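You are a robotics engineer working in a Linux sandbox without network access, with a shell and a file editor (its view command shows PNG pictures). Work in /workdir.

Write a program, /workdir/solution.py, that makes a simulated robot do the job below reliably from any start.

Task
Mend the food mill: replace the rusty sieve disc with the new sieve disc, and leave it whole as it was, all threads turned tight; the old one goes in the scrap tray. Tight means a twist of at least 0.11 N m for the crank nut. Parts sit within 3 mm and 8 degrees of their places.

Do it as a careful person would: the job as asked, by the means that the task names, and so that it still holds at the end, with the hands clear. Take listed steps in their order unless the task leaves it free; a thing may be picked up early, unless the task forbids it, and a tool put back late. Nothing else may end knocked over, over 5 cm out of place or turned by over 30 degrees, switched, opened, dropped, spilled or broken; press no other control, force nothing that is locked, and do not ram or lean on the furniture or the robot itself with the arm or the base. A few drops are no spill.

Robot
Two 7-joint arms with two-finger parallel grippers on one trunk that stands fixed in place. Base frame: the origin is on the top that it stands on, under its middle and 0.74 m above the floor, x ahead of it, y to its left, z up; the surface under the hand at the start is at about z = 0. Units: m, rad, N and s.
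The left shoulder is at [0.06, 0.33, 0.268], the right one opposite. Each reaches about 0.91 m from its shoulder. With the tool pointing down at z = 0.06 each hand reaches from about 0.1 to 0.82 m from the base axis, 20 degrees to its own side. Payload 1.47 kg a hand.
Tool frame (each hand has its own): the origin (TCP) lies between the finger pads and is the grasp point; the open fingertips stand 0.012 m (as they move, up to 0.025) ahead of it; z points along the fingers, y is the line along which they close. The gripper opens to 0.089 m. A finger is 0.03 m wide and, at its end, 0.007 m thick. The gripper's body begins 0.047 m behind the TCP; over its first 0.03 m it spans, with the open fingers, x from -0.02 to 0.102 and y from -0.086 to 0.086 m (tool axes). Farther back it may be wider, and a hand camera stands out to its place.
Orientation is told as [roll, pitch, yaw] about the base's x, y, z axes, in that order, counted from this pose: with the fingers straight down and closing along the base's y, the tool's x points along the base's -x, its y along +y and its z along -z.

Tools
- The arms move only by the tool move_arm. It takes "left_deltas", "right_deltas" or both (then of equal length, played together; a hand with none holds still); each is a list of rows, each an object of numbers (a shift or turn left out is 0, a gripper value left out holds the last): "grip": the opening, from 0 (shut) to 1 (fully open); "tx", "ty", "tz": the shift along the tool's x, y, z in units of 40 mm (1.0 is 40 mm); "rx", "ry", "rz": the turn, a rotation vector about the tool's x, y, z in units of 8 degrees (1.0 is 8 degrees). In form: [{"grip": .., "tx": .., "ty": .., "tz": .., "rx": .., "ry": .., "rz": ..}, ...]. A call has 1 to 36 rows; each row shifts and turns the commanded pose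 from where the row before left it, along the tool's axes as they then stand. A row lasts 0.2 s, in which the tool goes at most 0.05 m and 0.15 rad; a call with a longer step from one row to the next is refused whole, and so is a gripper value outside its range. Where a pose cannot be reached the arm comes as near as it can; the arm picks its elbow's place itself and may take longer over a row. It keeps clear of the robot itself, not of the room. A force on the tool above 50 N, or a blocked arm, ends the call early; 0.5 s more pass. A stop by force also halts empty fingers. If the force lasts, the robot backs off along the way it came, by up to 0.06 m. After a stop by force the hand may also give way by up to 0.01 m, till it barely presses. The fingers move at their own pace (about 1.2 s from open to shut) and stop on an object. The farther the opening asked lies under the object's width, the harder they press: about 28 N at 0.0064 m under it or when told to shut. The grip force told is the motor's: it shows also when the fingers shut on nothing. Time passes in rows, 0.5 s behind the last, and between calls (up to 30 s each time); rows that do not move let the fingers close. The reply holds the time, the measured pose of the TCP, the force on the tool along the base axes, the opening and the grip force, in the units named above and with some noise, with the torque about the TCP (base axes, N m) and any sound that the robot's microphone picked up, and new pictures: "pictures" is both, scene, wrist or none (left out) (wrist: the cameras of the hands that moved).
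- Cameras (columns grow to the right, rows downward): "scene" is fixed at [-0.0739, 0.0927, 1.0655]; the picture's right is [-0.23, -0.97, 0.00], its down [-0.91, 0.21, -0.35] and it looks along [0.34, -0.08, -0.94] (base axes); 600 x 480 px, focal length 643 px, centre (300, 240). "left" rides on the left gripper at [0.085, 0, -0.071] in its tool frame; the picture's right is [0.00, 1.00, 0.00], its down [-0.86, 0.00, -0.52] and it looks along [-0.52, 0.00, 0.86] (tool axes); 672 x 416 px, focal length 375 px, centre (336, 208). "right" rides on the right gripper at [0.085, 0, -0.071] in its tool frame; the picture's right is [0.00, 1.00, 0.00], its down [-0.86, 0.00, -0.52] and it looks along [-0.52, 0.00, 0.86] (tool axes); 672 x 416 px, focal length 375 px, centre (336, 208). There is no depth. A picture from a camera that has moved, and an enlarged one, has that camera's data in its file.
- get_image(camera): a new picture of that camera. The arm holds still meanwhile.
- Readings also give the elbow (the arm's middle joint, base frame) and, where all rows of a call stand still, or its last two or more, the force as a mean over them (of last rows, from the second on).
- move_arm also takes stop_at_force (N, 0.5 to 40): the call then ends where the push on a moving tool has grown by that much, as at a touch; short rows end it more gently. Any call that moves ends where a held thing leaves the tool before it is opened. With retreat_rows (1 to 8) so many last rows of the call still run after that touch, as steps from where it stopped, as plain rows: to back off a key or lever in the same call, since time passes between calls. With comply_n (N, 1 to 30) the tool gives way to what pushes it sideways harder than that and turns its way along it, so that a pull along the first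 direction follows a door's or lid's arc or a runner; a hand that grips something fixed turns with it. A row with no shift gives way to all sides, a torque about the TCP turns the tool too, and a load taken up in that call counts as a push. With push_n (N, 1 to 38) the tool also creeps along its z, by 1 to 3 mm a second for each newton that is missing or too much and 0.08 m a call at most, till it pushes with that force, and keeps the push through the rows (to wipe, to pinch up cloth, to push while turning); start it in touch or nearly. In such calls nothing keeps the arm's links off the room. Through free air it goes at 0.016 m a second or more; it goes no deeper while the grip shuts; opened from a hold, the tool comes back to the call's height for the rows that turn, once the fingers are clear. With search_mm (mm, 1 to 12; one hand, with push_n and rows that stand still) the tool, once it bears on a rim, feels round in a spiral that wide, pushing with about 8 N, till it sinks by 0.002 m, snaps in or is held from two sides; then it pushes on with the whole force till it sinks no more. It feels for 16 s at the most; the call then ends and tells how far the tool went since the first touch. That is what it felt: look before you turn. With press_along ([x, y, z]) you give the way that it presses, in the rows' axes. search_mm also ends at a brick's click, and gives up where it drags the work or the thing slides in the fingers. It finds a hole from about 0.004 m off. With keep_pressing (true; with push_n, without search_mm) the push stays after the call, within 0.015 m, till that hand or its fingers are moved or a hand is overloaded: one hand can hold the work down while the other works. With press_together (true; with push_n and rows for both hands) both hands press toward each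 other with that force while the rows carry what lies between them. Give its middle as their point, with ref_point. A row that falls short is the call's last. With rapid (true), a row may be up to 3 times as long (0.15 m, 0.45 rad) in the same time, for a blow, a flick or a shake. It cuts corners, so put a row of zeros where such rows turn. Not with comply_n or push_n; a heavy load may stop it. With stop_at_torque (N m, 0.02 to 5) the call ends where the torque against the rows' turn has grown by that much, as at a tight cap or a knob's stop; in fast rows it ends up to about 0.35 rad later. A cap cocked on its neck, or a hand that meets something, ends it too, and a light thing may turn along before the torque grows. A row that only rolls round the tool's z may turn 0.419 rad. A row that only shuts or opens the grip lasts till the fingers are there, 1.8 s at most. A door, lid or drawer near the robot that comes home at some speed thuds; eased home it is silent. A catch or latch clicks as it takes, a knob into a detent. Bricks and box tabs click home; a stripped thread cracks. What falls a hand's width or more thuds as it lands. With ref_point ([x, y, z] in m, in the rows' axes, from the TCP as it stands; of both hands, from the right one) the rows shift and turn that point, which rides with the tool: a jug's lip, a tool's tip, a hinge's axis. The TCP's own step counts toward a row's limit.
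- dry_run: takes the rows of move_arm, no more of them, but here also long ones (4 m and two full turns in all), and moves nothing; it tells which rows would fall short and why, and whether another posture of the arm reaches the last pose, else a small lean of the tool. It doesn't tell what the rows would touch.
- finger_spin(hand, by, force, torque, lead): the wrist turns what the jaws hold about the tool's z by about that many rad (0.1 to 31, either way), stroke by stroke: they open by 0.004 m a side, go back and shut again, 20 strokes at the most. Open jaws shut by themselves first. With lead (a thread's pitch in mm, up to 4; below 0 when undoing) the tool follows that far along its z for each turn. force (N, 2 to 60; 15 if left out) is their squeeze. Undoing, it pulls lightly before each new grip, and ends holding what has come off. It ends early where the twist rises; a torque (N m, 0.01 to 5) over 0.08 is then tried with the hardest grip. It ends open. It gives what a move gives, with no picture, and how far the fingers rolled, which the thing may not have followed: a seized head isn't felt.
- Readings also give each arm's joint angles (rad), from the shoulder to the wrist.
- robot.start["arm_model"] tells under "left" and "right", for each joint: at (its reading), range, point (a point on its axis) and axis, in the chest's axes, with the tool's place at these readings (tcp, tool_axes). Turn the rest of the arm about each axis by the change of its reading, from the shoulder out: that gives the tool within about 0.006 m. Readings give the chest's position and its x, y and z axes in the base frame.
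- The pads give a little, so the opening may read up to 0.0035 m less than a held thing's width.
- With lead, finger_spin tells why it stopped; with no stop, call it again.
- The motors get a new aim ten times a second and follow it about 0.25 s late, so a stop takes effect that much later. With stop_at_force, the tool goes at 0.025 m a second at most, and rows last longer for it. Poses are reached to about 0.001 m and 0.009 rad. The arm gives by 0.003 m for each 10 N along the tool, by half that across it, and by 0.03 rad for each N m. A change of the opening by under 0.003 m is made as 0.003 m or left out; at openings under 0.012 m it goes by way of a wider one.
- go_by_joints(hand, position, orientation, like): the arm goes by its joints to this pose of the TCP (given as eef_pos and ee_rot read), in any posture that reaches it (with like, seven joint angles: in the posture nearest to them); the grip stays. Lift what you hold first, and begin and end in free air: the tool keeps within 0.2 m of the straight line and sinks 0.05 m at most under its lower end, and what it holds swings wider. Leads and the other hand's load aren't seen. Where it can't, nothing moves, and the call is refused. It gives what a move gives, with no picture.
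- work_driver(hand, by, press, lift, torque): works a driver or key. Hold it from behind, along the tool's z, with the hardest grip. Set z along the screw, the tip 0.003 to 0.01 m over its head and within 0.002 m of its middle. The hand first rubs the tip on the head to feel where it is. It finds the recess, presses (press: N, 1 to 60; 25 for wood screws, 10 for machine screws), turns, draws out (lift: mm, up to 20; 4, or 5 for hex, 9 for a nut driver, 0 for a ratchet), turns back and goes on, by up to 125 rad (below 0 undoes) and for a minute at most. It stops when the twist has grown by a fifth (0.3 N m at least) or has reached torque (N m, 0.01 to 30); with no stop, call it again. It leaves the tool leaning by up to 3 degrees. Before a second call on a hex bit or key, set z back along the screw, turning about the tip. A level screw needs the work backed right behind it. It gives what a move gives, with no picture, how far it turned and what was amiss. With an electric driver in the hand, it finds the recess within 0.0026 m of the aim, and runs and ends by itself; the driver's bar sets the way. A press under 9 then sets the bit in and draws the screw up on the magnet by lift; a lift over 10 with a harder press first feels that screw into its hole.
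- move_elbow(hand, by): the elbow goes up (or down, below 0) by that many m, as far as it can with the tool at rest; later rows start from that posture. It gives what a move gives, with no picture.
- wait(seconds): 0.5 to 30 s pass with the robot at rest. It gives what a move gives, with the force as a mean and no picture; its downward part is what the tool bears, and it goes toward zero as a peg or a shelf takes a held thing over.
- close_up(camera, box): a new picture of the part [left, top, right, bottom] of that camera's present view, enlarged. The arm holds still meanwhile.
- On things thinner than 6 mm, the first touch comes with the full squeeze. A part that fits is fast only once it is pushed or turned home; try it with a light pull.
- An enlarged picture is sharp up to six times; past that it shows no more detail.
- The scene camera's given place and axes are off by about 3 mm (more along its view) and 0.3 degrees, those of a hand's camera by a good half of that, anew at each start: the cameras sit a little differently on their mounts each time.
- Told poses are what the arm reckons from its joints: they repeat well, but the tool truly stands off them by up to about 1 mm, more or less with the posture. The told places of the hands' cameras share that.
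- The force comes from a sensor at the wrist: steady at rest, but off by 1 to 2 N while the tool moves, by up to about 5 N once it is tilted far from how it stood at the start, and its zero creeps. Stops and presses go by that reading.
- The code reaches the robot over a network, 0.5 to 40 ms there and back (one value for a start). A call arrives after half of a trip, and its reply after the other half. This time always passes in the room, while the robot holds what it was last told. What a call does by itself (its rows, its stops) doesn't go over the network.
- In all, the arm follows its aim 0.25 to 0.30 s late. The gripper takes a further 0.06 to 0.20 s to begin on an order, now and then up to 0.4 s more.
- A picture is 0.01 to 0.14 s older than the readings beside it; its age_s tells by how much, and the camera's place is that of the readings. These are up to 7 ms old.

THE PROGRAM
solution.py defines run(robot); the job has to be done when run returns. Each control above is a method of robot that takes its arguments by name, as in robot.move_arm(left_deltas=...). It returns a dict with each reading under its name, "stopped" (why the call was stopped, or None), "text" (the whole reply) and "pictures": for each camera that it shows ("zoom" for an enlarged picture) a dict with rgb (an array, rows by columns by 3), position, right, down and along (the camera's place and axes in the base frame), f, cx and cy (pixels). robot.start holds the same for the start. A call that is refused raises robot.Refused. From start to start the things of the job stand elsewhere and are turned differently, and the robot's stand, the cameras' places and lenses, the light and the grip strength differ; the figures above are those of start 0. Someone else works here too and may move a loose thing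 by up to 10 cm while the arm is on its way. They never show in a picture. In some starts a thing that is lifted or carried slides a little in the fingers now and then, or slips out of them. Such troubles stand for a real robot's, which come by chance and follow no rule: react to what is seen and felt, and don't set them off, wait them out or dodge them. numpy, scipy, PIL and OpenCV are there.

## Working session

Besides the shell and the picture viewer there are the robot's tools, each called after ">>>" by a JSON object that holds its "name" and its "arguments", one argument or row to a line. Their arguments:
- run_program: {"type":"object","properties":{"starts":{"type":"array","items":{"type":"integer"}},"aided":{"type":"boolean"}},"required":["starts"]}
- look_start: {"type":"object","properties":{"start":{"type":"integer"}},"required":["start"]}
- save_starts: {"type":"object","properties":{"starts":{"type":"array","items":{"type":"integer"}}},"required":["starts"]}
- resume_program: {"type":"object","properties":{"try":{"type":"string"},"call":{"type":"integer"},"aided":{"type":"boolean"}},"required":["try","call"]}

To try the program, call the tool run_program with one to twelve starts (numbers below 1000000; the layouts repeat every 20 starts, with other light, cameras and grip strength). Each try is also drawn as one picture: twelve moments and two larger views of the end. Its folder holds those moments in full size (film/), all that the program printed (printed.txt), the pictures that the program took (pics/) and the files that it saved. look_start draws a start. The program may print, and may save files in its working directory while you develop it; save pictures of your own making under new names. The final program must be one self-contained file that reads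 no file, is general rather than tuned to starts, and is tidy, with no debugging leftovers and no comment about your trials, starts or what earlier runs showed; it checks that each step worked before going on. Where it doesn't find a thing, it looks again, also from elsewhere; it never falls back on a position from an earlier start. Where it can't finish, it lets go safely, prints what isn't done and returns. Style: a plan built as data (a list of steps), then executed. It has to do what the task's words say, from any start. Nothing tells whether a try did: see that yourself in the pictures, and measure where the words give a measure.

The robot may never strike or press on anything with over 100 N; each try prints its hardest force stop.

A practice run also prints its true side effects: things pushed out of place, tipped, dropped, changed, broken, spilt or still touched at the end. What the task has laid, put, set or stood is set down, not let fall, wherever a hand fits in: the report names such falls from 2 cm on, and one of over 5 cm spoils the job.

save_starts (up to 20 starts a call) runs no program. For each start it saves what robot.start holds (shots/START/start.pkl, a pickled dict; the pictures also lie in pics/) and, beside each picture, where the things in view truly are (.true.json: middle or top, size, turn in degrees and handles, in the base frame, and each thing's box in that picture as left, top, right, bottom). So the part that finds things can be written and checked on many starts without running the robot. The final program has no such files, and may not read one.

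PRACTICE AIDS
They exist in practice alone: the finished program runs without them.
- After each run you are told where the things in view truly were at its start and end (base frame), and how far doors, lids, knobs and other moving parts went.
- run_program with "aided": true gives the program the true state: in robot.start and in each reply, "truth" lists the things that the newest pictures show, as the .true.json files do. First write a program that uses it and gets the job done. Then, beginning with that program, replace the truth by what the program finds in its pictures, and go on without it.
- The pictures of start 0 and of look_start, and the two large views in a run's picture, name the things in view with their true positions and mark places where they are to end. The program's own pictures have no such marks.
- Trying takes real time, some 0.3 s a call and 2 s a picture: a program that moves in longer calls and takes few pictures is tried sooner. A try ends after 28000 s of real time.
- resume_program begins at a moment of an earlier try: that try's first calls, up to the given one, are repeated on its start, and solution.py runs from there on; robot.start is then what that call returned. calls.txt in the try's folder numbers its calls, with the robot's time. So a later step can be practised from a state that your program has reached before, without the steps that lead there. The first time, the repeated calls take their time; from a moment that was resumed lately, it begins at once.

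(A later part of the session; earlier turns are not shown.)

```bash
cd /workdir; cat src/a_head.py src/b_shape.py src/c_things.py
```

```text
"""Mends the food mill: takes it apart, swaps the sieve disc and builds it up again.

Everything is found in the pictures of the hand cameras, by fitting edge models of the things.
Units are m, rad, N and s; places are in the robot's base frame. A hand's frame has its origin
at the TCP and the base's axes when the fingers point down: z runs from the fingers to the wrist,
y is the line along which they close, and the camera stands out towards -x.
"""
import copy
from dataclasses import dataclass, field

import cv2
import numpy as np
from scipy.spatial.transform import Rotation

UP = np.array([0.0, 0.0, 1.0])


class Trouble(Exception):
    """Something did not go as planned; the step may be tried again."""


# ---------------------------------------------------------------- geometry

def wrap(angle, period=2 * np.pi):
    return (angle + period / 2) % period - period / 2


def heading(angle):
    return np.array([np.cos(angle), np.sin(angle), 0.0])


def turned(vector):
    return Rotation.from_rotvec(vector).as_matrix()


def at_height(point, z):
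    return np.array([point[0], point[1], z])


def apart(a, b):
    """Distance of two places as seen from above."""
    return float(np.hypot(a[0] - b[0], a[1] - b[1]))


def ring(radius, z, count, x=0.0):
    angles = (np.arange(count) + 0.5) * 2 * np.pi / count
    return np.c_[x + radius * np.cos(angles), radius * np.sin(angles), np.full(count, z)]


@dataclass
class Pose:
    p: np.ndarray = field(default_factory=lambda: np.zeros(3))
    R: np.ndarray = field(default_factory=lambda: np.eye(3))

    @staticmethod
    def at(point, yaw=0.0, pitch=0.0):
        return Pose(np.array(point, float), turned(yaw * UP) @ turned([0, pitch, 0]))

    def __matmul__(self, other):
        return Pose(self.p + self.R @ other.p, self.R @ other.R)

    def inverse(self):
        return Pose(-self.R.T @ self.p, self.R.T)

    def apply(self, points):
        return np.asarray(points) @ self.R.T + self.p

    def raised(self, by):
        return Pose(self.p + by * UP, self.R)

    def nudged(self, step, pivot):
        """Shifted by step[:3] and turned by step[3:] (outer axes) about a point of its own."""
        R = turned(step[3:]) @ self.R
        return Pose(self.apply(pivot) + step[:3] - R @ pivot, R)

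    def angle_to(self, other):
        return float(np.arccos(np.clip((np.trace(self.R.T @ other.R) - 1) / 2, -1, 1)))

    @property
    def yaw(self):
        return float(np.arctan2(self.R[1, 0] - self.R[0, 1], self.R[0, 0] + self.R[1, 1]))

    @property
    def lean(self):
        """The turn that is left without the yaw, as a rotation vector."""
        return Rotation.from_matrix(turned(-self.yaw * UP) @ self.R).as_rotvec()

    @property
    def tilt(self):
        return float(np.arccos(np.clip(self.R[2, 2], -1, 1)))


# ---------------------------------------------------------------- shapes

class Shape:
    """The edges of a thing, in its own frame, and the solids that may hide edges."""

    def __init__(self, middle):
        self.middle = np.array(middle, float)
        self.points, self.tangents = np.zeros((0, 3)), np.zeros((0, 3))
        self.tubes, self.solids = [], []

    def edge(self, points, tangents):
        self.points = np.vstack([self.points, points])
        self.tangents = np.vstack([self.tangents, tangents])

    def circle(self, radius, z, count, x=0.0):
        self.edge(ring(radius, z, count, x), np.cross(UP, ring(1.0, 0.0, count)))

    def line(self, a, b, count):
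        a, b = np.array(a, float), np.array(b, float)
        self.edge(a + np.linspace(0.12, 0.88, count)[:, None] * (b - a),
                  np.tile((b - a) / np.linalg.norm(b - a), (count, 1)))

    def square(self, half, z, count):
        corners = ring(half * np.sqrt(2), z, 4)
        for k in range(4):
            self.line(corners[k - 1], corners[k], count)

    def tube(self, radius, a, b, count):
        """A round rod from a to b, of which the outline is seen."""
        self.tubes.append((radius, np.array(a, float), np.array(b, float), count))

    def cylinder(self, radius, z0, z1, x=0.0):
        self.solids.append(lambda p: (np.hypot(p[..., 0] - x, p[..., 1]) < radius) & (p[..., 2] > z0) & (p[..., 2] < z1))

    def box(self, low, high, frame=Pose()):
        def inside(p):
            p = frame.inverse().apply(p)
            return np.all((p > low) & (p < high), axis=-1)
        self.solids.append(inside)

    def outline(self, pose, eye):
        """Edge points and their tangents in the thing's own frame, as seen from eye."""
        eye = pose.inverse().apply(eye)
        points, tangents = [self.points], [self.tangents]
        for radius, a, b, count in self.tubes:
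            axis = (b - a) / np.linalg.norm(b - a)
            out = (eye - a) - axis * ((eye - a) @ axis)
            distance = np.linalg.norm(out)
            if distance < 2 * radius:
                continue
            out, c = out / distance, radius / distance
            for side in (-1, 1):
                offset = radius * (c * out + side * np.sqrt(1 - c * c) * np.cross(axis, out))
                points.append(a + offset + np.linspace(0.08, 0.92, count)[:, None] * (b - a))
                tangents.append(np.tile(axis, (count, 1)))
        return np.vstack(points), np.vstack(tangents)

    def hides(self, pose, points, eye):
        """Which of the points this thing, standing at pose, hides from the eye."""
        back = pose.inverse()
        points, eye = back.apply(points), back.apply(eye)
        rays = eye - points
        rays /= np.linalg.norm(rays, axis=1, keepdims=True)
        steps = np.r_[np.arange(0.0012, 0.02, 0.0008), np.arange(0.02, 0.17, 0.0025)]
        probes = points[:, None] + steps[None, :, None] * rays[:, None]
        hidden = np.zeros(len(points), bool)
        for inside in self.solids:
            hidden |= inside(probes).any(axis=1)
        return hidden


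# ---------------------------------------------------------------- the things of the job
# Each has its origin on its axis, level with its underside. The mill's handle points along its -x.

RIM_Z, RIM_RADIUS, POST_TOP, PITCH = 0.0922, 0.0919, 0.119, 0.00125
TRAY_FLOOR = 0.004


def rim_shape():
    shape = Shape((0, 0, RIM_Z))
    shape.circle(RIM_RADIUS, RIM_Z, 110)
    shape.circle(0.0867, RIM_Z, 110)
    shape.cylinder(0.004, 0.03, POST_TOP)
    return shape


def handle_shape():
    shape = Shape((0, 0, RIM_Z))
    shape.tube(0.011, (-0.115, 0, 0.0815), (-0.198, 0, 0.0815), 16)
    for y in (-0.01, 0.01):
        shape.line((-0.093, y, 0.0833), (-0.111, y, 0.0833), 4)
    return shape


def tray_shape():
    shape = Shape((0, 0, 0.02))
    shape.square(0.0795, 0.02, 24)
    return shape


def disc_shape():
    shape = Shape((0, 0, 0.008))
    shape.circle(0.0589, 0.0035, 90)
    shape.circle(0.011, 0.0035, 16)
    shape.circle(0.011, 0.02, 24)
    shape.circle(0.0045, 0.02, 12)
    shape.tube(0.011, (0, 0, 0.0035), (0, 0, 0.02), 4)
    shape.cylinder(0.0585, 0.0, 0.0031)
    shape.cylinder(0.0106, 0.0, 0.0197)
    return shape


def paddle_shape():
    shape = Shape((0, 0, 0.03))
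    shape.circle(0.015, 0.018, 20)
    shape.circle(0.015, 0.0257, 30)
    shape.tube(0.015, (0, 0, 0.018), (0, 0, 0.0257), 3)
    shape.tube(0.011, (0, 0, 0.0257), (0, 0, 0.0578), 10)
    shape.circle(0.011, 0.0578, 24)
    shape.square(0.0075, 0.0578, 5)
    shape.square(0.0075, 0.068, 9)
    shape.circle(0.0045, 0.068, 12)
    for corner in ring(0.0075 * np.sqrt(2), 0.0578, 4):
        shape.line(corner, at_height(corner, 0.068), 3)
    shape.cylinder(0.0146, 0.018, 0.0254)
    shape.cylinder(0.0106, 0.025, 0.0575)
    shape.box((-0.0072, -0.0072, 0.057), (0.0072, 0.0072, 0.0677))
    for k in range(3):
        blade = Pose.at((0, 0, 0.0136), k * 2 * np.pi / 3) @ Pose(R=turned([0.76, 0, 0]))
        corners = blade.apply([(0.014, -0.009, 0), (0.0507, -0.0167, 0), (0.0507, 0.0154, 0), (0.014, 0.0145, 0)])
        for a, b, count in zip(corners, corners[1:], (9, 6, 9)):
            shape.line(a, b, count)
        shape.box((0.014, -0.008, -0.0006), (0.049, 0.013, 0.0006), blade)
    return shape


def crank_shape():
    shape = Shape((0.03, 0, 0.01))
    shape.circle(0.0164, 0.0, 30)
    shape.circle(0.0164, 0.014, 44)
    shape.tube(0.0164, (0, 0, 0), (0, 0, 0.014), 4)
    shape.square(0.0079, 0.014, 8)
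    for y in (-0.008, 0.008):
        shape.line((0.012, y, 0.004), (0.068, y, 0.004), 14)
    shape.tube(0.0126, (0.0656, 0, 0.02), (0.0656, 0, 0.03), 4)
    shape.circle(0.0108, 0.0325, 14, x=0.0656)
    shape.cylinder(0.016, 0.0003, 0.0137)
    shape.cylinder(0.0118, 0.016, 0.0305, x=0.0656)
    shape.cylinder(0.0065, 0.0, 0.017, x=0.0656)
    shape.box((0, -0.0077, 0.0003), (0.073, 0.0077, 0.0037))
    return shape


def nut_shape():
    shape = Shape((0, 0, 0.0085))
    shape.circle(0.0144, 0.017, 40)
    shape.circle(0.0135, 0.0, 24)
    shape.circle(0.0052, 0.017, 12)
    shape.tube(0.0144, (0, 0, 0.001), (0, 0, 0.017), 5)
    shape.cylinder(0.0132, 0.0003, 0.0167)
    return shape


@dataclass(eq=False)
class Thing:
    name: str
    shape: Shape
    radius: float           # round the shape's middle
    fill: float             # the share of that circle that it covers
    colour: str
    patch: np.ndarray       # points on it that have that colour
    period: float = 0.0     # the turn after which it looks the same; 0 if it is round
    width: float = 0.0      # between the fingers
    grip_z: float = 0.0     # the TCP's height over its underside, when held
    seat_z: float = 0.0     # its underside's height in the mill
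    entry_z: float = 0.0    # that height where it begins to slide on
    play: float = 0.0       # how far it may be off there


RIM, HANDLE = rim_shape(), handle_shape()
TRAY = Thing('scrap tray', tray_shape(), 0.11, 0.65, 'yellow', ring(0.068, TRAY_FLOOR, 24), np.pi / 2)
OLD_DISC, NEW_DISC = (Thing(name, disc_shape(), 0.06, 0.9, colour, ring(0.045, 0.0035, 40), 0.0, 0.0215, 0.034,
                            0.032, POST_TOP, 0.0012)
                      for name, colour in (('rusty sieve disc', 'rust'), ('new sieve disc', 'grey')))
PADDLE = Thing('paddle', paddle_shape(), 0.055, 0.25, 'any', ring(0.006, 0.068, 8), 2 * np.pi, 0.0218, 0.064,
               0.036, POST_TOP - 0.018, 0.0012)
CRANK = Thing('crank', crank_shape(), 0.05, 0.25, 'red', ring(0.005, 0.03, 8, x=0.0656), 2 * np.pi, 0.0329, 0.028,
              0.094, 0.104, 0.0006)
NUT = Thing('crank nut', nut_shape(), 0.017, 0.8, 'black', ring(0.01, 0.017, 12), 0.0, 0.0287, 0.0275,
            0.1087, POST_TOP, 0.0012)
```

```bash
cd /workdir; cat src/d_view.py src/e_find.py
```

```text
# ---------------------------------------------------------------- pictures

COLOURS = {     # by the logarithms of red over green and of blue over green, and by green itself
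    'any': lambda r, b, g: g >= 0,
    'red': lambda r, b, g: r > 0.5,
    'yellow': lambda r, b, g: (b < -0.4) & (r < 0.4),
    'rust': lambda r, b, g: (r > 0.12) & (r - b > 0.3),
    'grey': lambda r, b, g: (np.abs(r) < 0.2) & (r - b < 0.3),
    'black': lambda r, b, g: (np.abs(r) < 0.22) & (g < 105),
}


def finger_reach(opening):
    """How far the fingertips stand ahead of the TCP."""
    return float(np.interp(opening, [0, 0.02, 0.033, 0.05, 0.07, 0.089], [0.0246, 0.0256, 0.025, 0.0231, 0.019, 0.0126]))


def finger_corners(opening, side):
    """Boxes (as corner points in the hand's frame) that enclose one finger."""
    tip, inner = -finger_reach(opening) - 0.0015, opening / 2 - 0.0005
    boxes = [(0.0165, 0.0095, 0.0, 0.022), (0.0175, 0.016, 0.02, 0.045), (0.0185, 0.033, 0.04, 0.058), (0.0185, 0.06, 0.056, 0.075)]
    return [np.array([[x, side * y, tip + z] for x in (-half, half) for y in (inner, inner + thick) for z in (z0, z1)])
            for half, thick, z0, z1 in boxes]


def sample(image, x, y, nearest=False):
    """The image's values at these columns and rows; zero outside."""
    count, width = x.size, 1024
    maps = np.full((2, count // width + 1, width), -9, np.float32)
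    maps.reshape(2, -1)[:, :count] = np.clip(x, -9, 9000).ravel(), np.clip(y, -9, 9000).ravel()
    values = cv2.remap(image, maps[0], maps[1], cv2.INTER_NEAREST if nearest else cv2.INTER_LINEAR)
    return values.reshape((-1,) + image.shape[2:])[:count].reshape(x.shape + image.shape[2:])


class View:
    """A picture with its camera. mount is the camera's true place in the frame of its told one."""

    def __init__(self, picture, hand_pose, opening, mount):
        rgb = np.asarray(picture['rgb'], np.float32)
        axes = np.array([picture['right'], picture['down'], picture['along']], float).T
        self.told = Pose(np.array(picture['position'], float), Rotation.from_matrix(axes).as_matrix())
        self.camera, self.hand_pose = self.told @ mount, hand_pose
        self.f, self.centre = picture['f'], np.array([picture['cx'], picture['cy']]) - 0.5
        self.tone = cv2.GaussianBlur(np.log(rgb + 25), (0, 0), 0.8)
        smooth = cv2.GaussianBlur(rgb, (0, 0), 1.2)
        self.tint = np.dstack([np.log((smooth[..., [0, 2]] + 10) / (smooth[..., [1]] + 10)), smooth[..., 1]])
        self.free = np.ones(rgb.shape[:2], np.uint8)
        for corners in finger_corners(opening, -1) + finger_corners(opening, 1):
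            cv2.fillConvexPoly(self.free, cv2.convexHull(self.project(hand_pose.apply(corners)).astype(np.int32)), 0)
        self.free[:3] = self.free[-3:] = self.free[:, :3] = self.free[:, -3:] = 0
        self.table_tint = None
        self._fields = {}

    def in_hand_frame(self):
        view = copy.copy(self)
        view.camera = self.hand_pose.inverse() @ self.camera
        return view

    def project(self, points):
        local = self.camera.inverse().apply(points)
        return self.centre + self.f * local[..., :2] / np.maximum(local[..., 2:], 0.005)

    def pixel_size(self, point):
        return float(np.linalg.norm(point - self.camera.p)) / self.f

    def at(self, image, points):
        pixels = self.project(points)
        return sample(image, pixels[..., 0], pixels[..., 1], nearest=True)

    def sees(self, points):
        return self.at(self.free, points) > 0

    def commonest_tint(self):
        """The commonest colour that is not a grey: from high above the table, the table's."""
        tints = self.tint[self.free > 0][::7, :2]
        tints = tints[np.linalg.norm(tints, axis=1) > 0.18]
        if len(tints) < 500:
            raise Trouble('the table is not in view')
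        counts, r, b = np.histogram2d(*tints.T, bins=24, range=[(-1.2, 1.2)] * 2)
        i, j = np.unravel_index(counts.argmax(), counts.shape)
        return np.median(tints[np.linalg.norm(tints - (r[i] + 0.05, b[j] + 0.05), axis=1) < 0.15], axis=0)

    def shows_table(self, points):
        off = np.linalg.norm(self.at(self.tint, points)[..., :2] - self.table_tint, axis=-1)
        return self.sees(points) & (off < 0.45 * np.linalg.norm(self.table_tint))

    def shows(self, colour, points):
        """Of the points in view, the share that has this colour; None if too few are in view."""
        tints = self.at(self.tint, points)[self.sees(points)]
        return float(COLOURS[colour](*tints.T).mean()) if len(tints) >= 4 else None

    def edge_field(self, blur=0.0):
        """Per pixel, the edge's direction as a doubled angle, with a length of 0 to 1 for its clearness."""
        if blur not in self._fields:
            if blur:
                self._fields[blur] = cv2.GaussianBlur(self.edge_field(), (0, 0), blur) * float(np.hypot(1, blur / 1.5))
            else:
                gx, gy = (cv2.Sobel(self.tone, cv2.CV_32F, *order) / 8 for order in ((1, 0), (0, 1)))
                xx, yy, xy = (gx * gx).sum(2), (gy * gy).sum(2), (gx * gy).sum(2)
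                weight = self.free / (xx + yy + 0.06 ** 2)
                self._fields[blur] = np.dstack([(xx - yy) * weight, 2 * xy * weight]).astype(np.float32)
        return self._fields[blur]

    def normals(self, points, tangents):
        pixels = self.project(points)
        along = self.project(points + 1e-4 * tangents) - pixels
        along /= np.linalg.norm(along, axis=-1, keepdims=True) + 1e-9
        return pixels, np.stack([-along[..., 1], along[..., 0]], -1)

    def edges(self, shape, pose, others=(), in_view=True):
        """The shape's edge points and tangents (own frame) that neither it nor the other (shape, pose) hide."""
        points, tangents = shape.outline(pose, self.camera.p)
        keep = self.sees(pose.apply(points)) if in_view else np.ones(len(points), bool)
        for other, where in [(shape, pose), *others]:
            keep[keep] = ~other.hides(where, pose.apply(points[keep]), self.camera.p)
        return points[keep], tangents[keep]

    def agreement(self, points, tangents, shifts=np.zeros((1, 3)), blur=0.0):
        """For each shift, the sum of how well the picture's edges lie along the given ones (up to 1 each)."""
        _, n = self.normals(points, tangents)
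        doubled = np.c_[n[:, 0] ** 2 - n[:, 1] ** 2, 2 * n[:, 0] * n[:, 1]].astype(np.float32).ravel()
        local = self.camera.inverse().apply(points).astype(np.float32)
        shifts = (shifts @ self.camera.R).astype(np.float32)
        sums = []
        for chunk in np.array_split(shifts, len(shifts) // 2000 + 1):
            x, y, z = (local[None, :, k] + chunk[:, None, k] for k in range(3))
            scale = np.float32(self.f) / np.maximum(z, np.float32(0.005))
            found = sample(self.edge_field(blur), x * scale + float(self.centre[0]), y * scale + float(self.centre[1]))
            sums.append(found.reshape(len(chunk), -1) @ doubled)
        return np.concatenate(sums)

    def pull(self, points, tangents, reach):
        """Where the picture's edges within reach (pixels) pull these points to: targets, normals, weights."""
        pixels, normals = self.normals(points, tangents)
        offsets = np.arange(-round(2 * reach) - 2, round(2 * reach) + 3) / 2
        across = pixels[:, None] + offsets[None, :, None] * normals[:, None]
        side = np.c_[normals[:, 1], -normals[:, 0]][:, None]
        profile = sum(sample(self.tone, *np.moveaxis(across + k * side, -1, 0)) for k in (-2, -1, 0, 1, 2)) / 5
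        slope = np.linalg.norm(profile[:, 2:] - profile[:, :-2], axis=2)
        before, middle, after = slope[:, :-2], slope[:, 1:-1], slope[:, 2:]
        merit = np.sqrt(middle) * ((middle >= before) & (middle > after)) * np.exp(-(offsets[2:-2] / reach) ** 2)
        best = np.arange(len(pixels)), merit.argmax(axis=1)
        bend = np.minimum((before - 2 * middle + after)[best], -1e-6)
        offset = offsets[2:-2][best[1]] + np.clip(0.5 * (before - after)[best] / bend, -0.5, 0.5) / 2
        clearness = (merit[best] > 0) * middle[best] ** 2 / (middle[best] ** 2 + 0.05 ** 2)
        return pixels + offset[:, None] * normals, normals, np.sqrt(clearness / (1 + (2 * offset / reach) ** 2)) / 2

    def misfit(self, points, pull):
        targets, normals, weights = pull
        return ((self.project(points) - targets) * normals).sum(1) * weights


# ---------------------------------------------------------------- fitting shapes to pictures

FLAT = np.array([0.005, 0.005, 0, 0, 0, 0.1])       # slack of x, y, z and the turns for a thing that stands


def quality(views, shape, pose, others=()):
    """How well the pictures show the shape's edges, from 0 to 1; a shape that is mostly out of view counts less."""
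    total, count = 0.0, 0
    for view in views:
        points, tangents = view.edges(shape, pose, others)
        total += view.agreement(pose.apply(points), tangents @ pose.R.T)[0]
        count += len(points)
    return float(total / max(count, 0.2 * len(shape.points), 16))


def search(views, shape, guesses, span, others=()):
    """Slides each guessed pose over a grid (span: half its sides); gives the best place of each, best first."""
    span = np.array(span, float)
    pixel = min(view.pixel_size(guesses[0].apply(shape.middle)) for view in views)
    places = 40000 / len(guesses) if span.max() > 0.05 else 600
    step = max(1.6 * pixel, 2 * (np.prod(span[span > 0]) / places) ** (1 / np.count_nonzero(span)))
    shifts = np.stack(np.meshgrid(*[np.arange(-round(s / step), round(s / step) + 1) * step for s in span]), -1).reshape(-1, 3)
    found = []
    for pose in guesses:
        scores, count = 0.0, 1
        for view in views:
            points, tangents = view.edges(shape, pose, others, in_view=False)
            blur = round(step / view.pixel_size(pose.apply(shape.middle))) / 2
            scores = scores + view.agreement(pose.apply(points), tangents @ pose.R.T, shifts, blur)
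            count += len(points)
        found.append((scores.max() / count, Pose(pose.p + shifts[scores.argmax()], pose.R)))
    return [pose for _, pose in sorted(found, key=lambda item: -item[0])]


def gauss_newton(misfit, state, slack):
    """One step for the state, whose parts may stray from zero by about slack (0: fixed)."""
    free = np.flatnonzero(slack)
    base = misfit(state)
    columns = np.array([(misfit(state + 1e-5 * np.eye(len(state))[k]) - base) / 1e-5 for k in free]).T
    prior = 1 / np.asarray(slack, float)[free] ** 2
    state = state.copy()
    state[free] -= np.linalg.solve(columns.T @ columns + np.diag(prior), columns.T @ base + prior * state[free])
    return state


def refine(views, shape, guess, slack, others=()):
    """The pose near guess that lays the shape's edges on those of the views."""
    state = np.zeros(6)
    for turn, reach in enumerate((4, 3, 2, 2, 1.5, 1.5)):
        pose = guess.nudged(state, shape.middle)
        if turn % 3 == 0:
            edges = [(view, *view.edges(shape, pose, others)) for view in views]
        pulls = [(view, points, view.pull(pose.apply(points), tangents @ pose.R.T, reach))
                 for view, points, tangents in edges if len(points) >= 10]
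        if not pulls:
            break
        state = gauss_newton(lambda trial: np.concatenate([view.misfit(guess.nudged(trial, shape.middle).apply(points), pull)
                                                           for view, points, pull in pulls]), state, slack)
    return guess.nudged(state, shape.middle)


def locate(views, shape, guesses, span, slack, others=()):
    """Searches round the guesses and refines the best few; gives the best quality with its pose."""
    distinct = []
    for pose in search(views, shape, guesses, span, others):
        if len(distinct) < 3 and all(pose.angle_to(other) > 0.3 for other in distinct):
            distinct.append(pose)
    fits = [refine(views, shape, pose, slack, others) for pose in distinct]
    return max(((quality(views, shape, pose, others), pose) for pose in fits), key=lambda item: item[0])


def calibrate(views, centre):
    """From views of the rim with the hand turned different ways: the camera's mount and the rim's centre."""
    def rim_for(state):
        for view in views:
            view.camera = view.told @ Pose(state[:3], turned(state[3:6]))
        return Pose(centre + np.r_[state[6:], 0])

    def misfit(state):
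        rim = rim_for(state)
        return np.concatenate([view.misfit(rim.apply(points), pull) for view, points, pull in pulls])

    rims = [locate([view], RIM, [Pose(centre)], (0.008, 0.008, 0), (0.005, 0.005, 0.005, 0.01, 0.01, 0))[1] for view in views]
    state = np.zeros(8)
    for reach in (2, 3, 3, 2, 2, 1.5, 1.5):
        pulls = []
        for view, rim in zip(views, rims):
            points, tangents = view.edges(RIM, rim)
            pulls.append((view, points, view.pull(rim.apply(points), tangents @ rim.R.T, reach)))
        state = gauss_newton(misfit, state, [0.002] * 3 + [0.004] * 3 + [0.01] * 2)
        rims = [rim_for(state)] * len(views)
    return Pose(state[:3], turned(state[3:6])), rims[0].p


# ---------------------------------------------------------------- finding the things

def find_rim(views, near, span, others=()):
    score, pose = locate(views, RIM, [Pose(near)], (span, span, 0), (0.01, 0.01, 0, 0, 0, 0), others)
    note('rim', score, pose.p)  #D
    return pose.p if score > 0.5 else None


def find_handle(views, centre, others=()):
    """The yaw of the mill that stands at centre, from its red handle."""
    spine = np.linspace((-0.12, 0, 0.09), (-0.195, 0, 0.09), 16)
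    fits = []
    for yaw in np.radians(np.arange(0, 360, 3)):
        pose = Pose.at(centre, yaw)
        if any((view.shows('red', pose.apply(spine)) or 0) > 0.8 for view in views):
            pose = refine(views, HANDLE, pose, (0, 0, 0, 0, 0, 0.1), others)
            fits.append((quality(views, HANDLE, pose, others), pose.yaw))
    score, yaw = max(fits, default=(0, None))
    note('handle', score, yaw and np.degrees(yaw))  #D
    return yaw if score > 0.55 else None


def has_colour(views, thing, pose):
    shares = [view.shows(thing.colour, pose.apply(thing.patch)) for view in views]
    return max((share for share in shares if share is not None), default=0) > 0.45


def blots(view, thing, near, span):
    """Places round near where something of about the thing's size lies on the bare table, likeliest first."""
    cell = 0.004
    steps = np.arange(-span - thing.radius - 0.03, span + thing.radius + 0.03, cell)
    grid = np.stack(np.meshgrid(near[0] + steps, near[1] + steps, [thing.shape.middle[2]]), -1)[:, :, 0]
    table = view.shows_table(grid).astype(np.float32)
    cover = view.sees(grid) - table
    reach = int((thing.radius + 0.022) / cell)
    radii = cell * np.hypot(*np.mgrid[-reach:reach + 1, -reach:reach + 1])
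    inner, outer = radii < thing.radius, (radii > thing.radius + 0.006) & (radii < thing.radius + 0.022)
    fill, spill, bare = (cv2.filter2D(image, -1, kernel / kernel.sum(), borderType=cv2.BORDER_CONSTANT)
                         for image, kernel in ((cover, inner), (cover, outer), (table, outer)))
    score = cv2.GaussianBlur((fill - spill) / thing.fill, (0, 0), max(1.0, 0.2 * thing.radius / cell))
    peaks = (score >= cv2.dilate(score, np.ones((9, 9)))) & (score > 0.25) & (bare > 0.25)
    peaks &= np.linalg.norm(grid[..., :2] - near[:2], axis=-1) < span
    return grid[peaks][np.argsort(-score[peaks])][:5]


def yaws_of(thing, step=0.2):
    return np.linspace(0, thing.period, max(1, int(thing.period / step)), endpoint=False)


def about_middle(thing, middle, R):
    return Pose(middle - R @ thing.shape.middle, R)


def find_standing(view, thing, near, span, others=(), expected=None):
    """The pose of a thing that stands on the table within span of near, with its quality."""
    slack = FLAT * [1, 1, 1, 1, 1, thing.period > 0]
    fits = []
    if expected is not None:
        guesses = [expected.nudged(np.r_[np.zeros(5), yaw], thing.shape.middle) for yaw in ((-0.2, 0, 0.2) if thing.period else (0,))]
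        fits.append(locate([view], thing.shape, guesses, (0.012, 0.012, 0), slack, others))
    if not fits or fits[0][0] < 0.62:
        reach = max(0.012, 0.4 * thing.radius)
        for middle in blots(view, thing, near, span):
            guesses = [about_middle(thing, middle, turned(yaw * UP)) for yaw in yaws_of(thing)]
            fits.append(locate([view], thing.shape, guesses, (reach, reach, 0), slack, others))
    note('standing', thing.name, [(round(s, 2), p.p.round(3), has_colour([view], thing, p)) for s, p in fits])  #D
    fits = [(score, pose) for score, pose in fits if score > 0.42 and has_colour([view], thing, pose)]
    return max(fits, key=lambda item: item[0], default=(0, None))


def find_held(view, part, hold):
    """The part's pose in the hand's frame, from where it last was there; None if it is not seen."""
    views, round_ = [view.in_hand_frame()], not part.period
    kept = refine(views, part.shape, hold, (0.003, 0.0003, 0.0007, 0.006, 0.06, 0 if round_ else 0.04))
    pivot = hold.inverse().apply([0, 0, -0.015])
    guesses = [hold.nudged(np.array([0, 0, 0, 0, roll, 0]), pivot) for roll in np.arange(-4, 5) * 0.09]
    score, slid = locate(views, part.shape, guesses, (0.01, 0, 0.01), (0.003, 0.0003, 0.003, 0.006, 0.06, 0 if round_ else 0.04))
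    kept_score = quality(views, part.shape, kept)
    note('held', part.name, kept_score, kept.p * 1e3, np.degrees(kept.lean), '|', score, slid.p * 1e3, np.degrees(slid.lean))  #D
    if max(score, kept_score) < 0.3:
        return None
    return slid if score > kept_score + 0.04 else kept
```

```bash
cd /workdir; cat mot1.py; cat aided1.py; cat dev.py; cat t1.py
```

```text
import numpy as np, json
from scipy.spatial.transform import Rotation as Rot
DOWN=np.diag([-1.,1.,-1.])
def wrap(a): return (a+np.pi)%(2*np.pi)-np.pi
def orient(yaw,pitch=0.): return Rot.from_euler('z',yaw).as_matrix()@DOWN@Rot.from_euler('y',pitch).as_matrix()
class Lost(Exception): pass
class Rig:
    def __init__(s,robot): s.r=robot; s.last=robot.start; s.T={}; s.n=0; s.log=[]; s.note(robot.start)
    def note(s,o):
        for t in o.get('truth') or []:
            old=s.T.get(t['name'])
            s.T[t['name']]=t
    def call(s,name,**kw):
        o=getattr(s.r,name)(**kw); s.n+=1
        if 'right_eef_pos' in o: s.last=o
        if o.get('stopped') and 'changed by as much' not in o['stopped']: print('   STOP',s.n,name,s.last['t'],o['stopped'])
        for k in o:
            if 'sound' in k or 'hear' in k: print('   SOUND',s.n,k,o[k])
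        s.note(o); return o
class Hand:
    def __init__(s,rig,name):
        s.rig=rig; s.name=name; s.side=1 if name=='left' else -1; s.base=np.array([0.06,0.33*s.side])
    def read(s,k): return s.rig.last[s.name+'_'+k]
    @property
    def p(s): return np.array(s.read('eef_pos'))
    @property
    def R(s): return Rot.from_euler('xyz',s.read('ee_rot')).as_matrix()@DOWN
    @property
    def yaw(s): y=s.R[:,1]; return np.arctan2(-y[0],y[1])
    @property
    def pitch(s): return np.arcsin(s.R[2,0])
    def az(s,p): return np.arctan2(p[1]-s.base[1],p[0]-s.base[0])
    def rows(s,poses):
        p,R=s.p,s.R; out=[]
        for q,Q in poses:
            d=R.T@(q-p)/0.04; r=Rot.from_matrix(R.T@Q).as_rotvec()/np.radians(8)
            out.append(dict(zip(('tx','ty','tz','rx','ry','rz'),map(float,[*d,*r])))); p,R=q,Q
        return out
    def play(s,rows,**kw):
        for i in range(0,len(rows),36):
            o=s.rig.call('move_arm',**{s.name+'_deltas':rows[i:i+36]},**kw)
            if o['stopped']:
                if 'changed by as much' not in o['stopped']: raise Lost(o['stopped'])
                break
        return o
    def line(s,q,yaw=None,pitch=0.,step=0.035,grip=None,**kw):
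        q=np.array(q,float); p=s.p; y0=s.yaw; t0=s.pitch
        if yaw is None: yaw=y0
        daz=wrap(s.az(q)-s.az(p)); dy=wrap(yaw-y0); j7=s.read('joint angles')[6]
        dy=min((dy+k*2*np.pi for k in(-1,0,1)),key=lambda d:max(abs(j7+s.side*(d-daz)),2.8)+0.01*abs(d))
        n=max(1,int(np.ceil(max(np.linalg.norm(q-p)/step,np.hypot(dy,pitch-t0)/0.13))))
        r0,r1=np.linalg.norm(p[:2]-s.base),np.linalg.norm(q[:2]-s.base); poses=[]
        for t in np.arange(1,n+1)/n:
            x=p+(q-p)*t; v=x[:2]-s.base; r=np.linalg.norm(v); m=min(0.27,r0+(r1-r0)*t)
            if r<m: x[:2]=s.base+v*m/r
            poses.append((x,orient(y0+dy*t,t0+(pitch-t0)*t)))
        rows=s.rows(poses)
        if grip is not None: rows[0]['grip']=min(1.,grip/0.0888)
        if not kw: rows+=[{'tx':0.}]*3
        o=s.play(rows,**kw)
        if not kw and np.linalg.norm(s.p-q)>0.004: print('   SHORT',s.name,q.round(3),s.p,s.read('joint angles'))
        return o
    def travel(s,q,yaw,z=0.19,pitch=0.,grip=None):
        p=s.p
        if p[2]<z-0.005: s.line([p[0],p[1],z],pitch=s.pitch,step=0.02)
        s.line([q[0],q[1],max(z,q[2])],yaw,pitch,grip=grip)
        if q[2]<z: s.line(q,yaw,pitch)
    def grip(s,w): s.play([{'grip':min(1.,w/0.0888)}]); return s.read('opening')
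    def natural(s,q,yaw):
        az=s.az(q); j7=wrap(np.pi+s.side*(yaw-az))
        s.rig.call('go_by_joints',hand=s.name,position=list(map(float,q)),orientation=[0,0,float(wrap(yaw))],like=[float(-s.side*az),-0.5,0,2.4,0,1.3,float(j7)])
    def easy(s,q,k=1.57): return s.az(q)+s.side*k
    def rest(s):
        p=s.p
        if p[2]<0.25: s.line([p[0],p[1],0.25],step=0.025)
        q=[0.06+0.32*np.cos(1.0),s.side*(0.33+0.32*np.sin(1.0)),0.36]
        s.line(q,s.easy(q))
    def look(s,tag):
        o=s.rig.call('get_image',camera=s.name)
        s.rig.log.append(dict(n=s.rig.n,tag=tag,hand=s.name,p=s.read('eef_pos'),rot=s.read('ee_rot'),open=s.read('opening'),truth=o.get('truth'),pos=list(map(float,o['pictures'][s.name]['position']))))
        return o
def run(robot):
    rig=Rig(robot)
    try: job(rig)
    except Lost as e:
        print('LOST',e)
        rig.call('wait',seconds=1.); rig.call('get_image',camera='scene');rig.call('get_image',camera='right');rig.call('get_image',camera='left')
        for k,t in rig.T.items(): print('   ',k,t.get('centre'),t.get('tilt'))
    json.dump(rig.log,open('log.json','w'))
import numpy as np, json
from scipy.spatial.transform import Rotation as Rot
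DOWN=np.diag([-1.,1.,-1.])
def wrap(a): return (a+np.pi)%(2*np.pi)-np.pi
def orient(yaw,pitch=0.): return Rot.from_euler('z',yaw).as_matrix()@DOWN@Rot.from_euler('y',pitch).as_matrix()
class Lost(Exception): pass
class Rig:
    def __init__(s,robot): s.r=robot; s.last=robot.start; s.T={}; s.n=0; s.log=[]; s.note(robot.start)
    def note(s,o):
        for t in o.get('truth') or []:
            old=s.T.get(t['name'])
            s.T[t['name']]=t
    def call(s,name,**kw):
        o=getattr(s.r,name)(**kw); s.n+=1
        if 'right_eef_pos' in o: s.last=o
        if o.get('stopped') and 'changed by as much' not in o['stopped']: print('   STOP',s.n,name,s.last['t'],o['stopped'])
        for k in o:
            if 'sound' in k or 'hear' in k: print('   SOUND',s.n,k,o[k])
        s.note(o); return o
class Hand:
    def __init__(s,rig,name):
        s.rig=rig; s.name=name; s.side=1 if name=='left' else -1; s.base=np.array([0.06,0.33*s.side])
    def read(s,k): return s.rig.last[s.name+'_'+k]
    @property
    def p(s): return np.array(s.read('eef_pos'))
    @property
    def R(s): return Rot.from_euler('xyz',s.read('ee_rot')).as_matrix()@DOWN
    @property
    def yaw(s): y=s.R[:,1]; return np.arctan2(-y[0],y[1])
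    @property
    def pitch(s): return np.arcsin(s.R[2,0])
    def az(s,p): return np.arctan2(p[1]-s.base[1],p[0]-s.base[0])
    def rows(s,poses):
        p,R=s.p,s.R; out=[]
        for q,Q in poses:
            d=R.T@(q-p)/0.04; r=Rot.from_matrix(R.T@Q).as_rotvec()/np.radians(8)
            out.append(dict(zip(('tx','ty','tz','rx','ry','rz'),map(float,[*d,*r])))); p,R=q,Q
        return out
    def play(s,rows,**kw):
        for i in range(0,len(rows),36):
            o=s.rig.call('move_arm',**{s.name+'_deltas':rows[i:i+36]},**kw)
            if o['stopped']:
                if 'changed by as much' not in o['stopped']: raise Lost(o['stopped'])
                break
        return o
    def line(s,q,yaw=None,pitch=0.,step=0.035,grip=None,**kw):
        q=np.array(q,float); p=s.p; y0=s.yaw; t0=s.pitch
        if yaw is None: yaw=y0
        daz=wrap(s.az(q)-s.az(p)); dy=wrap(yaw-y0); j7=s.read('joint angles')[6]
        dy=min((dy+k*2*np.pi for k in(-1,0,1)),key=lambda d:max(abs(j7+s.side*(d-daz)),2.8)+0.01*abs(d))
        n=max(1,int(np.ceil(max(np.linalg.norm(q-p)/step,np.hypot(dy,pitch-t0)/0.13))))
        r0,r1=np.linalg.norm(p[:2]-s.base),np.linalg.norm(q[:2]-s.base); poses=[]
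        for t in np.arange(1,n+1)/n:
            x=p+(q-p)*t; v=x[:2]-s.base; r=np.linalg.norm(v); m=min(0.27,r0+(r1-r0)*t)
            if r<m: x[:2]=s.base+v*m/r
            poses.append((x,orient(y0+dy*t,t0+(pitch-t0)*t)))
        rows=s.rows(poses)
        if grip is not None: rows[0]['grip']=min(1.,grip/0.0888)
        if not kw: rows+=[{'tx':0.}]*3
        o=s.play(rows,**kw)
        if not kw and np.linalg.norm(s.p-q)>0.004: print('   SHORT',s.name,q.round(3),s.p,s.read('joint angles'))
        return o
    def travel(s,q,yaw,z=0.19,pitch=0.,grip=None):
        p=s.p
        if p[2]<z-0.005: s.line([p[0],p[1],z],pitch=s.pitch,step=0.02)
        s.line([q[0],q[1],max(z,q[2])],yaw,pitch,grip=grip)
        if q[2]<z: s.line(q,yaw,pitch)
    def grip(s,w): s.play([{'grip':min(1.,w/0.0888)}]); return s.read('opening')
    def natural(s,q,yaw):
        az=s.az(q); j7=wrap(np.pi+s.side*(yaw-az))
        s.rig.call('go_by_joints',hand=s.name,position=list(map(float,q)),orientation=[0,0,float(wrap(yaw))],like=[float(-s.side*az),-0.5,0,2.4,0,1.3,float(j7)])
    def easy(s,q,k=1.57): return s.az(q)+s.side*k
    def rest(s):
        p=s.p
        if p[2]<0.25: s.line([p[0],p[1],0.25],step=0.025)
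        q=[0.06+0.32*np.cos(1.0),s.side*(0.33+0.32*np.sin(1.0)),0.36]
        s.line(q,s.easy(q))
    def look(s,tag):
        o=s.rig.call('get_image',camera=s.name)
        s.rig.log.append(dict(n=s.rig.n,tag=tag,hand=s.name,p=s.read('eef_pos'),rot=s.read('ee_rot'),open=s.read('opening'),truth=o.get('truth'),pos=list(map(float,o['pictures'][s.name]['position']))))
        return o
def run(robot):
    rig=Rig(robot)
    try: job(rig)
    except Lost as e:
        print('LOST',e)
        rig.call('wait',seconds=1.); rig.call('get_image',camera='scene');rig.call('get_image',camera='right');rig.call('get_image',camera='left')
        for k,t in rig.T.items(): print('   ',k,t.get('centre'),t.get('tilt'))
    json.dump(rig.log,open('log.json','w'))
def job(rig):
    L,R=Hand(rig,'left'),Hand(rig,'right'); T=rig.T
    def cen(n): return np.array(T[n]['centre'])
    def yaw(n): return np.radians(T[n]['yaw'])
    def u(a): return np.array([np.cos(a),np.sin(a),0])
    def axis(n):
        p=cen(n).copy(); a=yaw(n)
        if n=='mill crank': p-=0.0317*u(a)
        if n=='mill paddle': p-=0.009*u(a)
        if n=='food mill bowl': p+=0.0513*u(a)-0.0085*u(a+np.pi/2)
        p[2]=0; return p
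    Z=np.array([0,0,1.]); B='food mill bowl'
    for h in (L,R):
        for k,(q,y) in enumerate((([0.38,0.3*h.side,0.42],0.),([0.33,0.22*h.side,0.42],h.side*1.0))):
            h.line(q,y,pitch=0.45); h.look('survey')
        if h is L: h.rest()
    def st(tag,*names):
        print(tag,round(rig.last['t']),'|'.join(f"{n} {axis(n)[:2].round(4)} z{cen(n)[2]} y{T[n]['yaw']} t{T[n]['tilt']}" for n in names))
    st('start',B,'sieve disc','scrap tray')
    def calib(h):
        for k,z in ((0.6,0.24),(2.2,0.17),(3.9,0.22)):
            c=axis(B); h.travel(c+z*Z,h.easy(c,k),z=0.17,grip=0.06); h.look('mill')
    calib(R)
    spots=[]
    def spot():
        c=axis(B); best=None
        for x in np.arange(0.1,0.6,0.01):
            for y in np.arange(-0.6,0.2,0.01):
                p=np.array([x,y,0]); r=np.linalg.norm(p[:2]-R.base)
                if not 0.29<r<0.55 or np.linalg.norm(p)<0.25: continue
                if min(np.linalg.norm(p-c+k*u(yaw(B))) for k in (0,0.1))<0.21: continue
                if np.linalg.norm(p-axis('sieve disc'))<0.15 or np.linalg.norm(p-axis('scrap tray'))<0.18: continue
                if any(np.linalg.norm(p-s)<0.14 for s in spots): continue
                a=yaw('leaflet'); d=p-axis('leaflet'); e=np.hypot(max(abs(d@u(a))-0.21,0),max(abs(d@u(a+np.pi/2))-0.0965,0))
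                if e<0.11: continue
                cost=np.linalg.norm(p-c)
                if best is None or cost<best[0]: best=(cost,p)
        spots.append(best[1]); return best[1]
    def rel(h,n,tag):
        h.look(tag); print('   in hand',tag,n,(h.R.T@(cen(n)-h.p)*1000).round(1),'yaw',round(np.degrees(wrap(yaw(n)-h.yaw))),'tilt',T[n]['tilt'],'open',h.read('opening'))
    def park(h,n,q,z,y=None,pitch=0.):
        y=h.easy(q) if y is None else y
        rel(h,n,'lifted')
        h.travel(q+(z+0.03)*Z,y,pitch=pitch); rel(h,n,'arrived')
        h.line(q+(z-0.02)*Z,y,pitch,step=0.003,stop_at_force=3)
        h.grip(0.05); h.line(q+0.14*Z,y); h.look('parked'); st('parked',n)
    c=axis(B); R.travel(c+0.17*Z,R.easy(c,1.0),z=0.17,grip=0.05); R.look('nut'); c=axis(B); st('nut',B,'crank nut')
    R.line(c+0.136*Z,step=0.01)
    for k in range(3):
        o=rig.call('finger_spin',hand='right',by=-20.,force=30,lead=-1.25,torque=0.4)
        if o['stopped']: break
    R.line(R.p+0.04*Z,step=0.01); park(R,'crank nut',spot(),0.028)
    R.travel(c+0.17*Z,yaw(B),grip=0.055); R.look('crank'); st('crank',B,'mill crank')
    c=axis(B); a=yaw('mill crank'); tl=np.radians(T['mill crank']['tilt'])
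    R.line(c+0.002*u(a)+0.122*Z,a,step=0.01); R.grip(0); R.line(R.p+0.06*Z,step=0.006)
    q=spot(); park(R,'mill crank',q,0.028,y=R.az(q)-0.8,pitch=-tl)
    R.travel(c+0.17*Z,R.easy(c),grip=0.045); R.look('paddle'); st('paddle',B,'mill paddle'); c=axis(B)
    R.line(c+0.1*Z,step=0.01); R.grip(0); R.line(c+0.195*Z,step=0.006)
    park(R,'mill paddle',spot(),0.064)
    R.rest(); calib(L)
    c=axis(B); L.travel(c+0.17*Z,L.easy(c,0.8),z=0.17,grip=0.04); L.look('rusty'); c=axis(B); st('rusty',B)
    L.line(c+0.08*Z,step=0.015); L.line(c+0.065*Z,step=0.002,stop_at_force=2); print('   touch',L.p); L.grip(0); L.line(c+0.18*Z,step=0.006)
    rel(L,'rusty sieve disc','lifted'); q=axis('scrap tray'); L.travel(q+0.12*Z,L.easy(q),z=0.18); rel(L,'rusty sieve disc','tray'); q=axis('scrap tray'); st('tray','scrap tray')
    L.line(q+0.075*Z); rel(L,'rusty sieve disc','tray low')
    L.line(q+0.02*Z,step=0.003,stop_at_force=3); L.grip(0.04); L.line(q+0.18*Z); L.look('in tray'); st('in tray','rusty sieve disc')
    def pick(h,n,z,y=None,w=0.05):
        for k in range(3):
            q=axis(n); yy=h.easy(q) if y is None else yaw(n)
            h.travel(q+(z+0.07)*Z,yy,grip=w) if k==0 else h.line(q+(z+0.07)*Z,yy)
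            h.look('pick '+n); st('pick',n)
            if np.linalg.norm(axis(n)-q)<0.003: break
        q=axis(n); h.line(q+z*Z,step=0.015); h.look('at '+n); st('at',n); h.grip(0); h.line(q+(z+0.05)*Z,step=0.01); rel(h,n,'lifted')
    def fit(h,n,y,z0,z1):
        c=axis(B); h.travel(c+0.19*Z,y); rel(h,n,'over post')
        for k in range(3):
            tgt=h.p+axis(B)-axis(n); tgt[2]=z0; h.line(tgt); rel(h,n,'aim')
            tgt[2]=z1; o=h.line(tgt,step=0.002,stop_at_force=4); rel(h,n,'down'); st('down',B,n)
            if h.p[2]<z1+0.0075: break
            h.line(h.p+0.008*Z)
    q=axis('sieve disc'); h=R if np.linalg.norm(q[:2]-R.base)>0.18 else L
    if h is R: L.rest()
    pick(h,'sieve disc',0.035,w=0.045); fit(h,'sieve disc',h.easy(c),0.16,0.074); h.grip(0.04); h.line(h.p+0.12*Z,step=0.015); h.look('disc in')
    if h is L: L.rest(); R.travel(c+0.25*Z,R.easy(c))
    R.natural(c+0.27*Z,R.easy(c))
    pick(R,'mill paddle',0.064,w=0.045); fit(R,'mill paddle',R.yaw+yaw(B)-yaw('mill paddle'),0.175,0.095); R.grip(0.04); R.line(axis(B)+0.17*Z,yaw(B),step=0.015); R.look('paddle in')
    R.line(axis(B)+0.123*Z,step=0.01); R.grip(0); R.grip(0.035); R.line(axis(B)+0.17*Z); R.look('paddle in'); st('squared',B,'mill paddle')
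    pick(R,'mill crank',0.028,y=1,w=0.055); fit(R,'mill crank',R.yaw+yaw('mill paddle')-yaw('mill crank'),0.152,0.117); R.grip(0.05); R.line(axis(B)+0.17*Z,step=0.015); R.look('crank in'); st('crank in',B,'mill crank')
    pick(R,'crank nut',0.028); fit(R,'crank nut',R.easy(c,3.),0.155,0.14)
    for k in range(4):
        o=rig.call('finger_spin',hand='right',by=20.,force=30,lead=1.25,torque=0.16)
        if o['stopped']: break
    R.line(axis(B)+0.17*Z,step=0.015); R.look('done'); st('done',B,'mill paddle','mill crank','crank nut'); print(R.read('joint angles'))
import numpy as np, cv2, json, glob, os, pickle, time
from PIL import Image
np.set_printoptions(suppress=True,precision=4,linewidth=200)
def src(*names): return ''.join(open(f).read() for f in sorted(glob.glob('/workdir/src/*.py')) if not names or os.path.basename(f)[0] in names)
VERBOSE=[True]
def note(*a):
    if VERBOSE[0]: print('     .',*[round(x,3) if isinstance(x,float) else x for x in a])
CAM=np.array([[0,1,0],[-0.8547,0,-0.5191],[-0.5191,0,0.8547]]).T
FLIP=np.diag([-1.,1,-1])
def loadpic(path):
    d=json.load(open(path[:-4]+'.json')); d['rgb']=np.array(Image.open(path).convert('RGB')); return d
def toolof(G,d):
    R=np.array([d['right'],d['down'],d['along']]).T@CAM.T
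    return G['Pose'](np.array(d['position'])-R@np.array([0.0854,0,-0.0705]),R@FLIP)
def view(G,path,opening=0.05,mount=None,tint=(-.35,0),hand=None):
    d=loadpic(path); v=G['View'](d,hand or toolof(G,d),opening,mount or G['Pose']()); v.table_tint=np.array(tint); v.rgb=d['rgb']; return v
def draw(v,items,scale=1,fingers=False,crop=None):
    im=cv2.resize(v.rgb,None,fx=scale,fy=scale,interpolation=cv2.INTER_CUBIC)
    if fingers:
        e=cv2.resize(v.free,None,fx=scale,fy=scale,interpolation=cv2.INTER_NEAREST); e=cv2.morphologyEx(e,cv2.MORPH_GRADIENT,np.ones((2,2),np.uint8))>0; im[e]=(0,128,255)
    for k,it in enumerate(items):
        sh,pose=it[:2]
        if pose is None: continue
        p,t=v.edges(sh,pose,it[2] if len(it)>2 else ())
        if len(p)==0: continue
        for q in (v.project(pose.apply(p))+0.5)*scale-0.5: cv2.circle(im,(int(round(q[0]*16)),int(round(q[1]*16))),16,[(0,255,0),(255,0,255),(255,255,0),(0,255,255)][k%4],-1,cv2.LINE_AA,4)
    if crop is not None:
        c=((v.project(np.array(crop[0]))+0.5)*scale).astype(int); w,h=crop[1]
        x=np.clip(c[0]-w//2,0,max(0,im.shape[1]-w)); y=np.clip(c[1]-h//2,0,max(0,im.shape[0]-h)); im=im[y:y+h,x:x+w]
    return im
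def sheet(ims,cols,out='/workdir/a.png',scale=1):
    w=max(i.shape[1] for i in ims);h=max(i.shape[0] for i in ims)
    W=np.zeros((h*((len(ims)+cols-1)//cols),w*cols,3),np.uint8)
    for k,i in enumerate(ims): W[(k//cols)*h:(k//cols)*h+i.shape[0],(k%cols)*w:(k%cols)*w+i.shape[1]]=i
    if scale!=1: W=cv2.resize(W,None,fx=scale,fy=scale,interpolation=cv2.INTER_AREA)
    Image.fromarray(W).save(out)
from dev import *
exec(src('a','b','c','d','e')); G=globals()
L=json.load(open('runs/011_start2/log.json')); F=sorted(glob.glob('runs/011_start2/pics/*.png'))[3:]
E={e['n']:(e,f) for e,f in zip(L,F)}
M={'left':Pose(),'right':Pose()}
def V(n):
    e,f=E[n]; return view(G,f,e['open'],M[e['hand']],hand=Pose(np.array(e['p']),Rotation.from_euler('xyz',e['rot']).as_matrix()))
def tr(n,name):
    t=[t for t in E[n][0]['truth'] if t['name']==name][0]; a=np.radians(t['yaw']); c=np.array(t['centre'])-{'mill crank':.0317,'mill paddle':.009}.get(name,0)*heading(a); return c,t['yaw'],t['tilt']
if __name__=='__main__':
  vs=[V(n) for n in (2,7,9)]; print([v.commonest_tint() for v in vs]); t=time.time()
  c=find_rim(vs,np.array([.32,0,0]),.35); print(time.time()-t); y=find_handle(vs,c); print(time.time()-t)
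  for v in vs:
    for th in (TRAY,NEW_DISC,NUT,CRANK,PADDLE): t=time.time(); s,p=find_standing(v,th,np.array([.32,0,0]),.6); print(th.name,s,p and p.p,round(time.time()-t,2))
  for h,ns in (('right',(11,13,15,17)),('left',(65,67,69,71))):
    t=time.time(); vs=[V(n) for n in ns]; c=find_rim(vs[:1],c,.02); m,c=calibrate(vs,c); M[h]=m; print(h,m.p*1e3,np.degrees(m.lean),np.degrees(m.yaw),c,[round(quality([v],RIM,Pose(c)),2) for v in vs],time.time()-t); find_handle(vs,c)
    pickle.dump((m.p,m.R),open(f'm2{h}.pkl','wb'))
  for n,th,name in ((30,NUT,'crank nut'),(46,CRANK,'mill crank'),(61,PADDLE,'mill paddle'),(90,NEW_DISC,'sieve disc'),(110,PADDLE,'mill paddle'),(112,PADDLE,'mill paddle'),(137,CRANK,'mill crank'),(156,NUT,'crank nut'),(85,TRAY,'scrap tray')):
    t=time.time(); v=V(n); s,p=find_standing(v,th,at_height(v.hand_pose.p,0),.15); print(n,th.name,round(s,2),p and (p.p,np.degrees(p.yaw).round(1)),tr(n,name),round(time.time()-t,2))
  ims=[]
  for n,th,name in ((23,NUT,'crank nut'),(26,NUT,'crank nut'),(38,CRANK,'mill crank'),(54,PADDLE,'mill paddle'),(76,OLD_DISC,'rusty sieve disc'),(98,NEW_DISC,'sieve disc'),(120,PADDLE,'mill paddle'),(122,PADDLE,'mill paddle'),(142,CRANK,'mill crank'),(145,CRANK,'mill crank'),(147,CRANK,'mill crank'),(164,NUT,'crank nut')):
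    v=V(n); c,y,tl=tr(n,name); t=time.time()
    h=find_held(v,th,Pose.at([0,0,-(.04 if th is OLD_DISC else th.grip_z)],np.radians(y)-v.hand_pose.yaw if th.period else 0,.3 if n==38 else 0)); w=v.hand_pose@h; print(n,th.name,w.p,np.degrees(w.yaw).round(1),np.degrees(w.tilt).round(1),(c,y,tl),round(time.time()-t,2))
    ims.append(draw(v,[(th.shape,w)],2,True,(v.hand_pose.apply([0,0,-.03]),(500,420))))
  sheet(ims,4)
```

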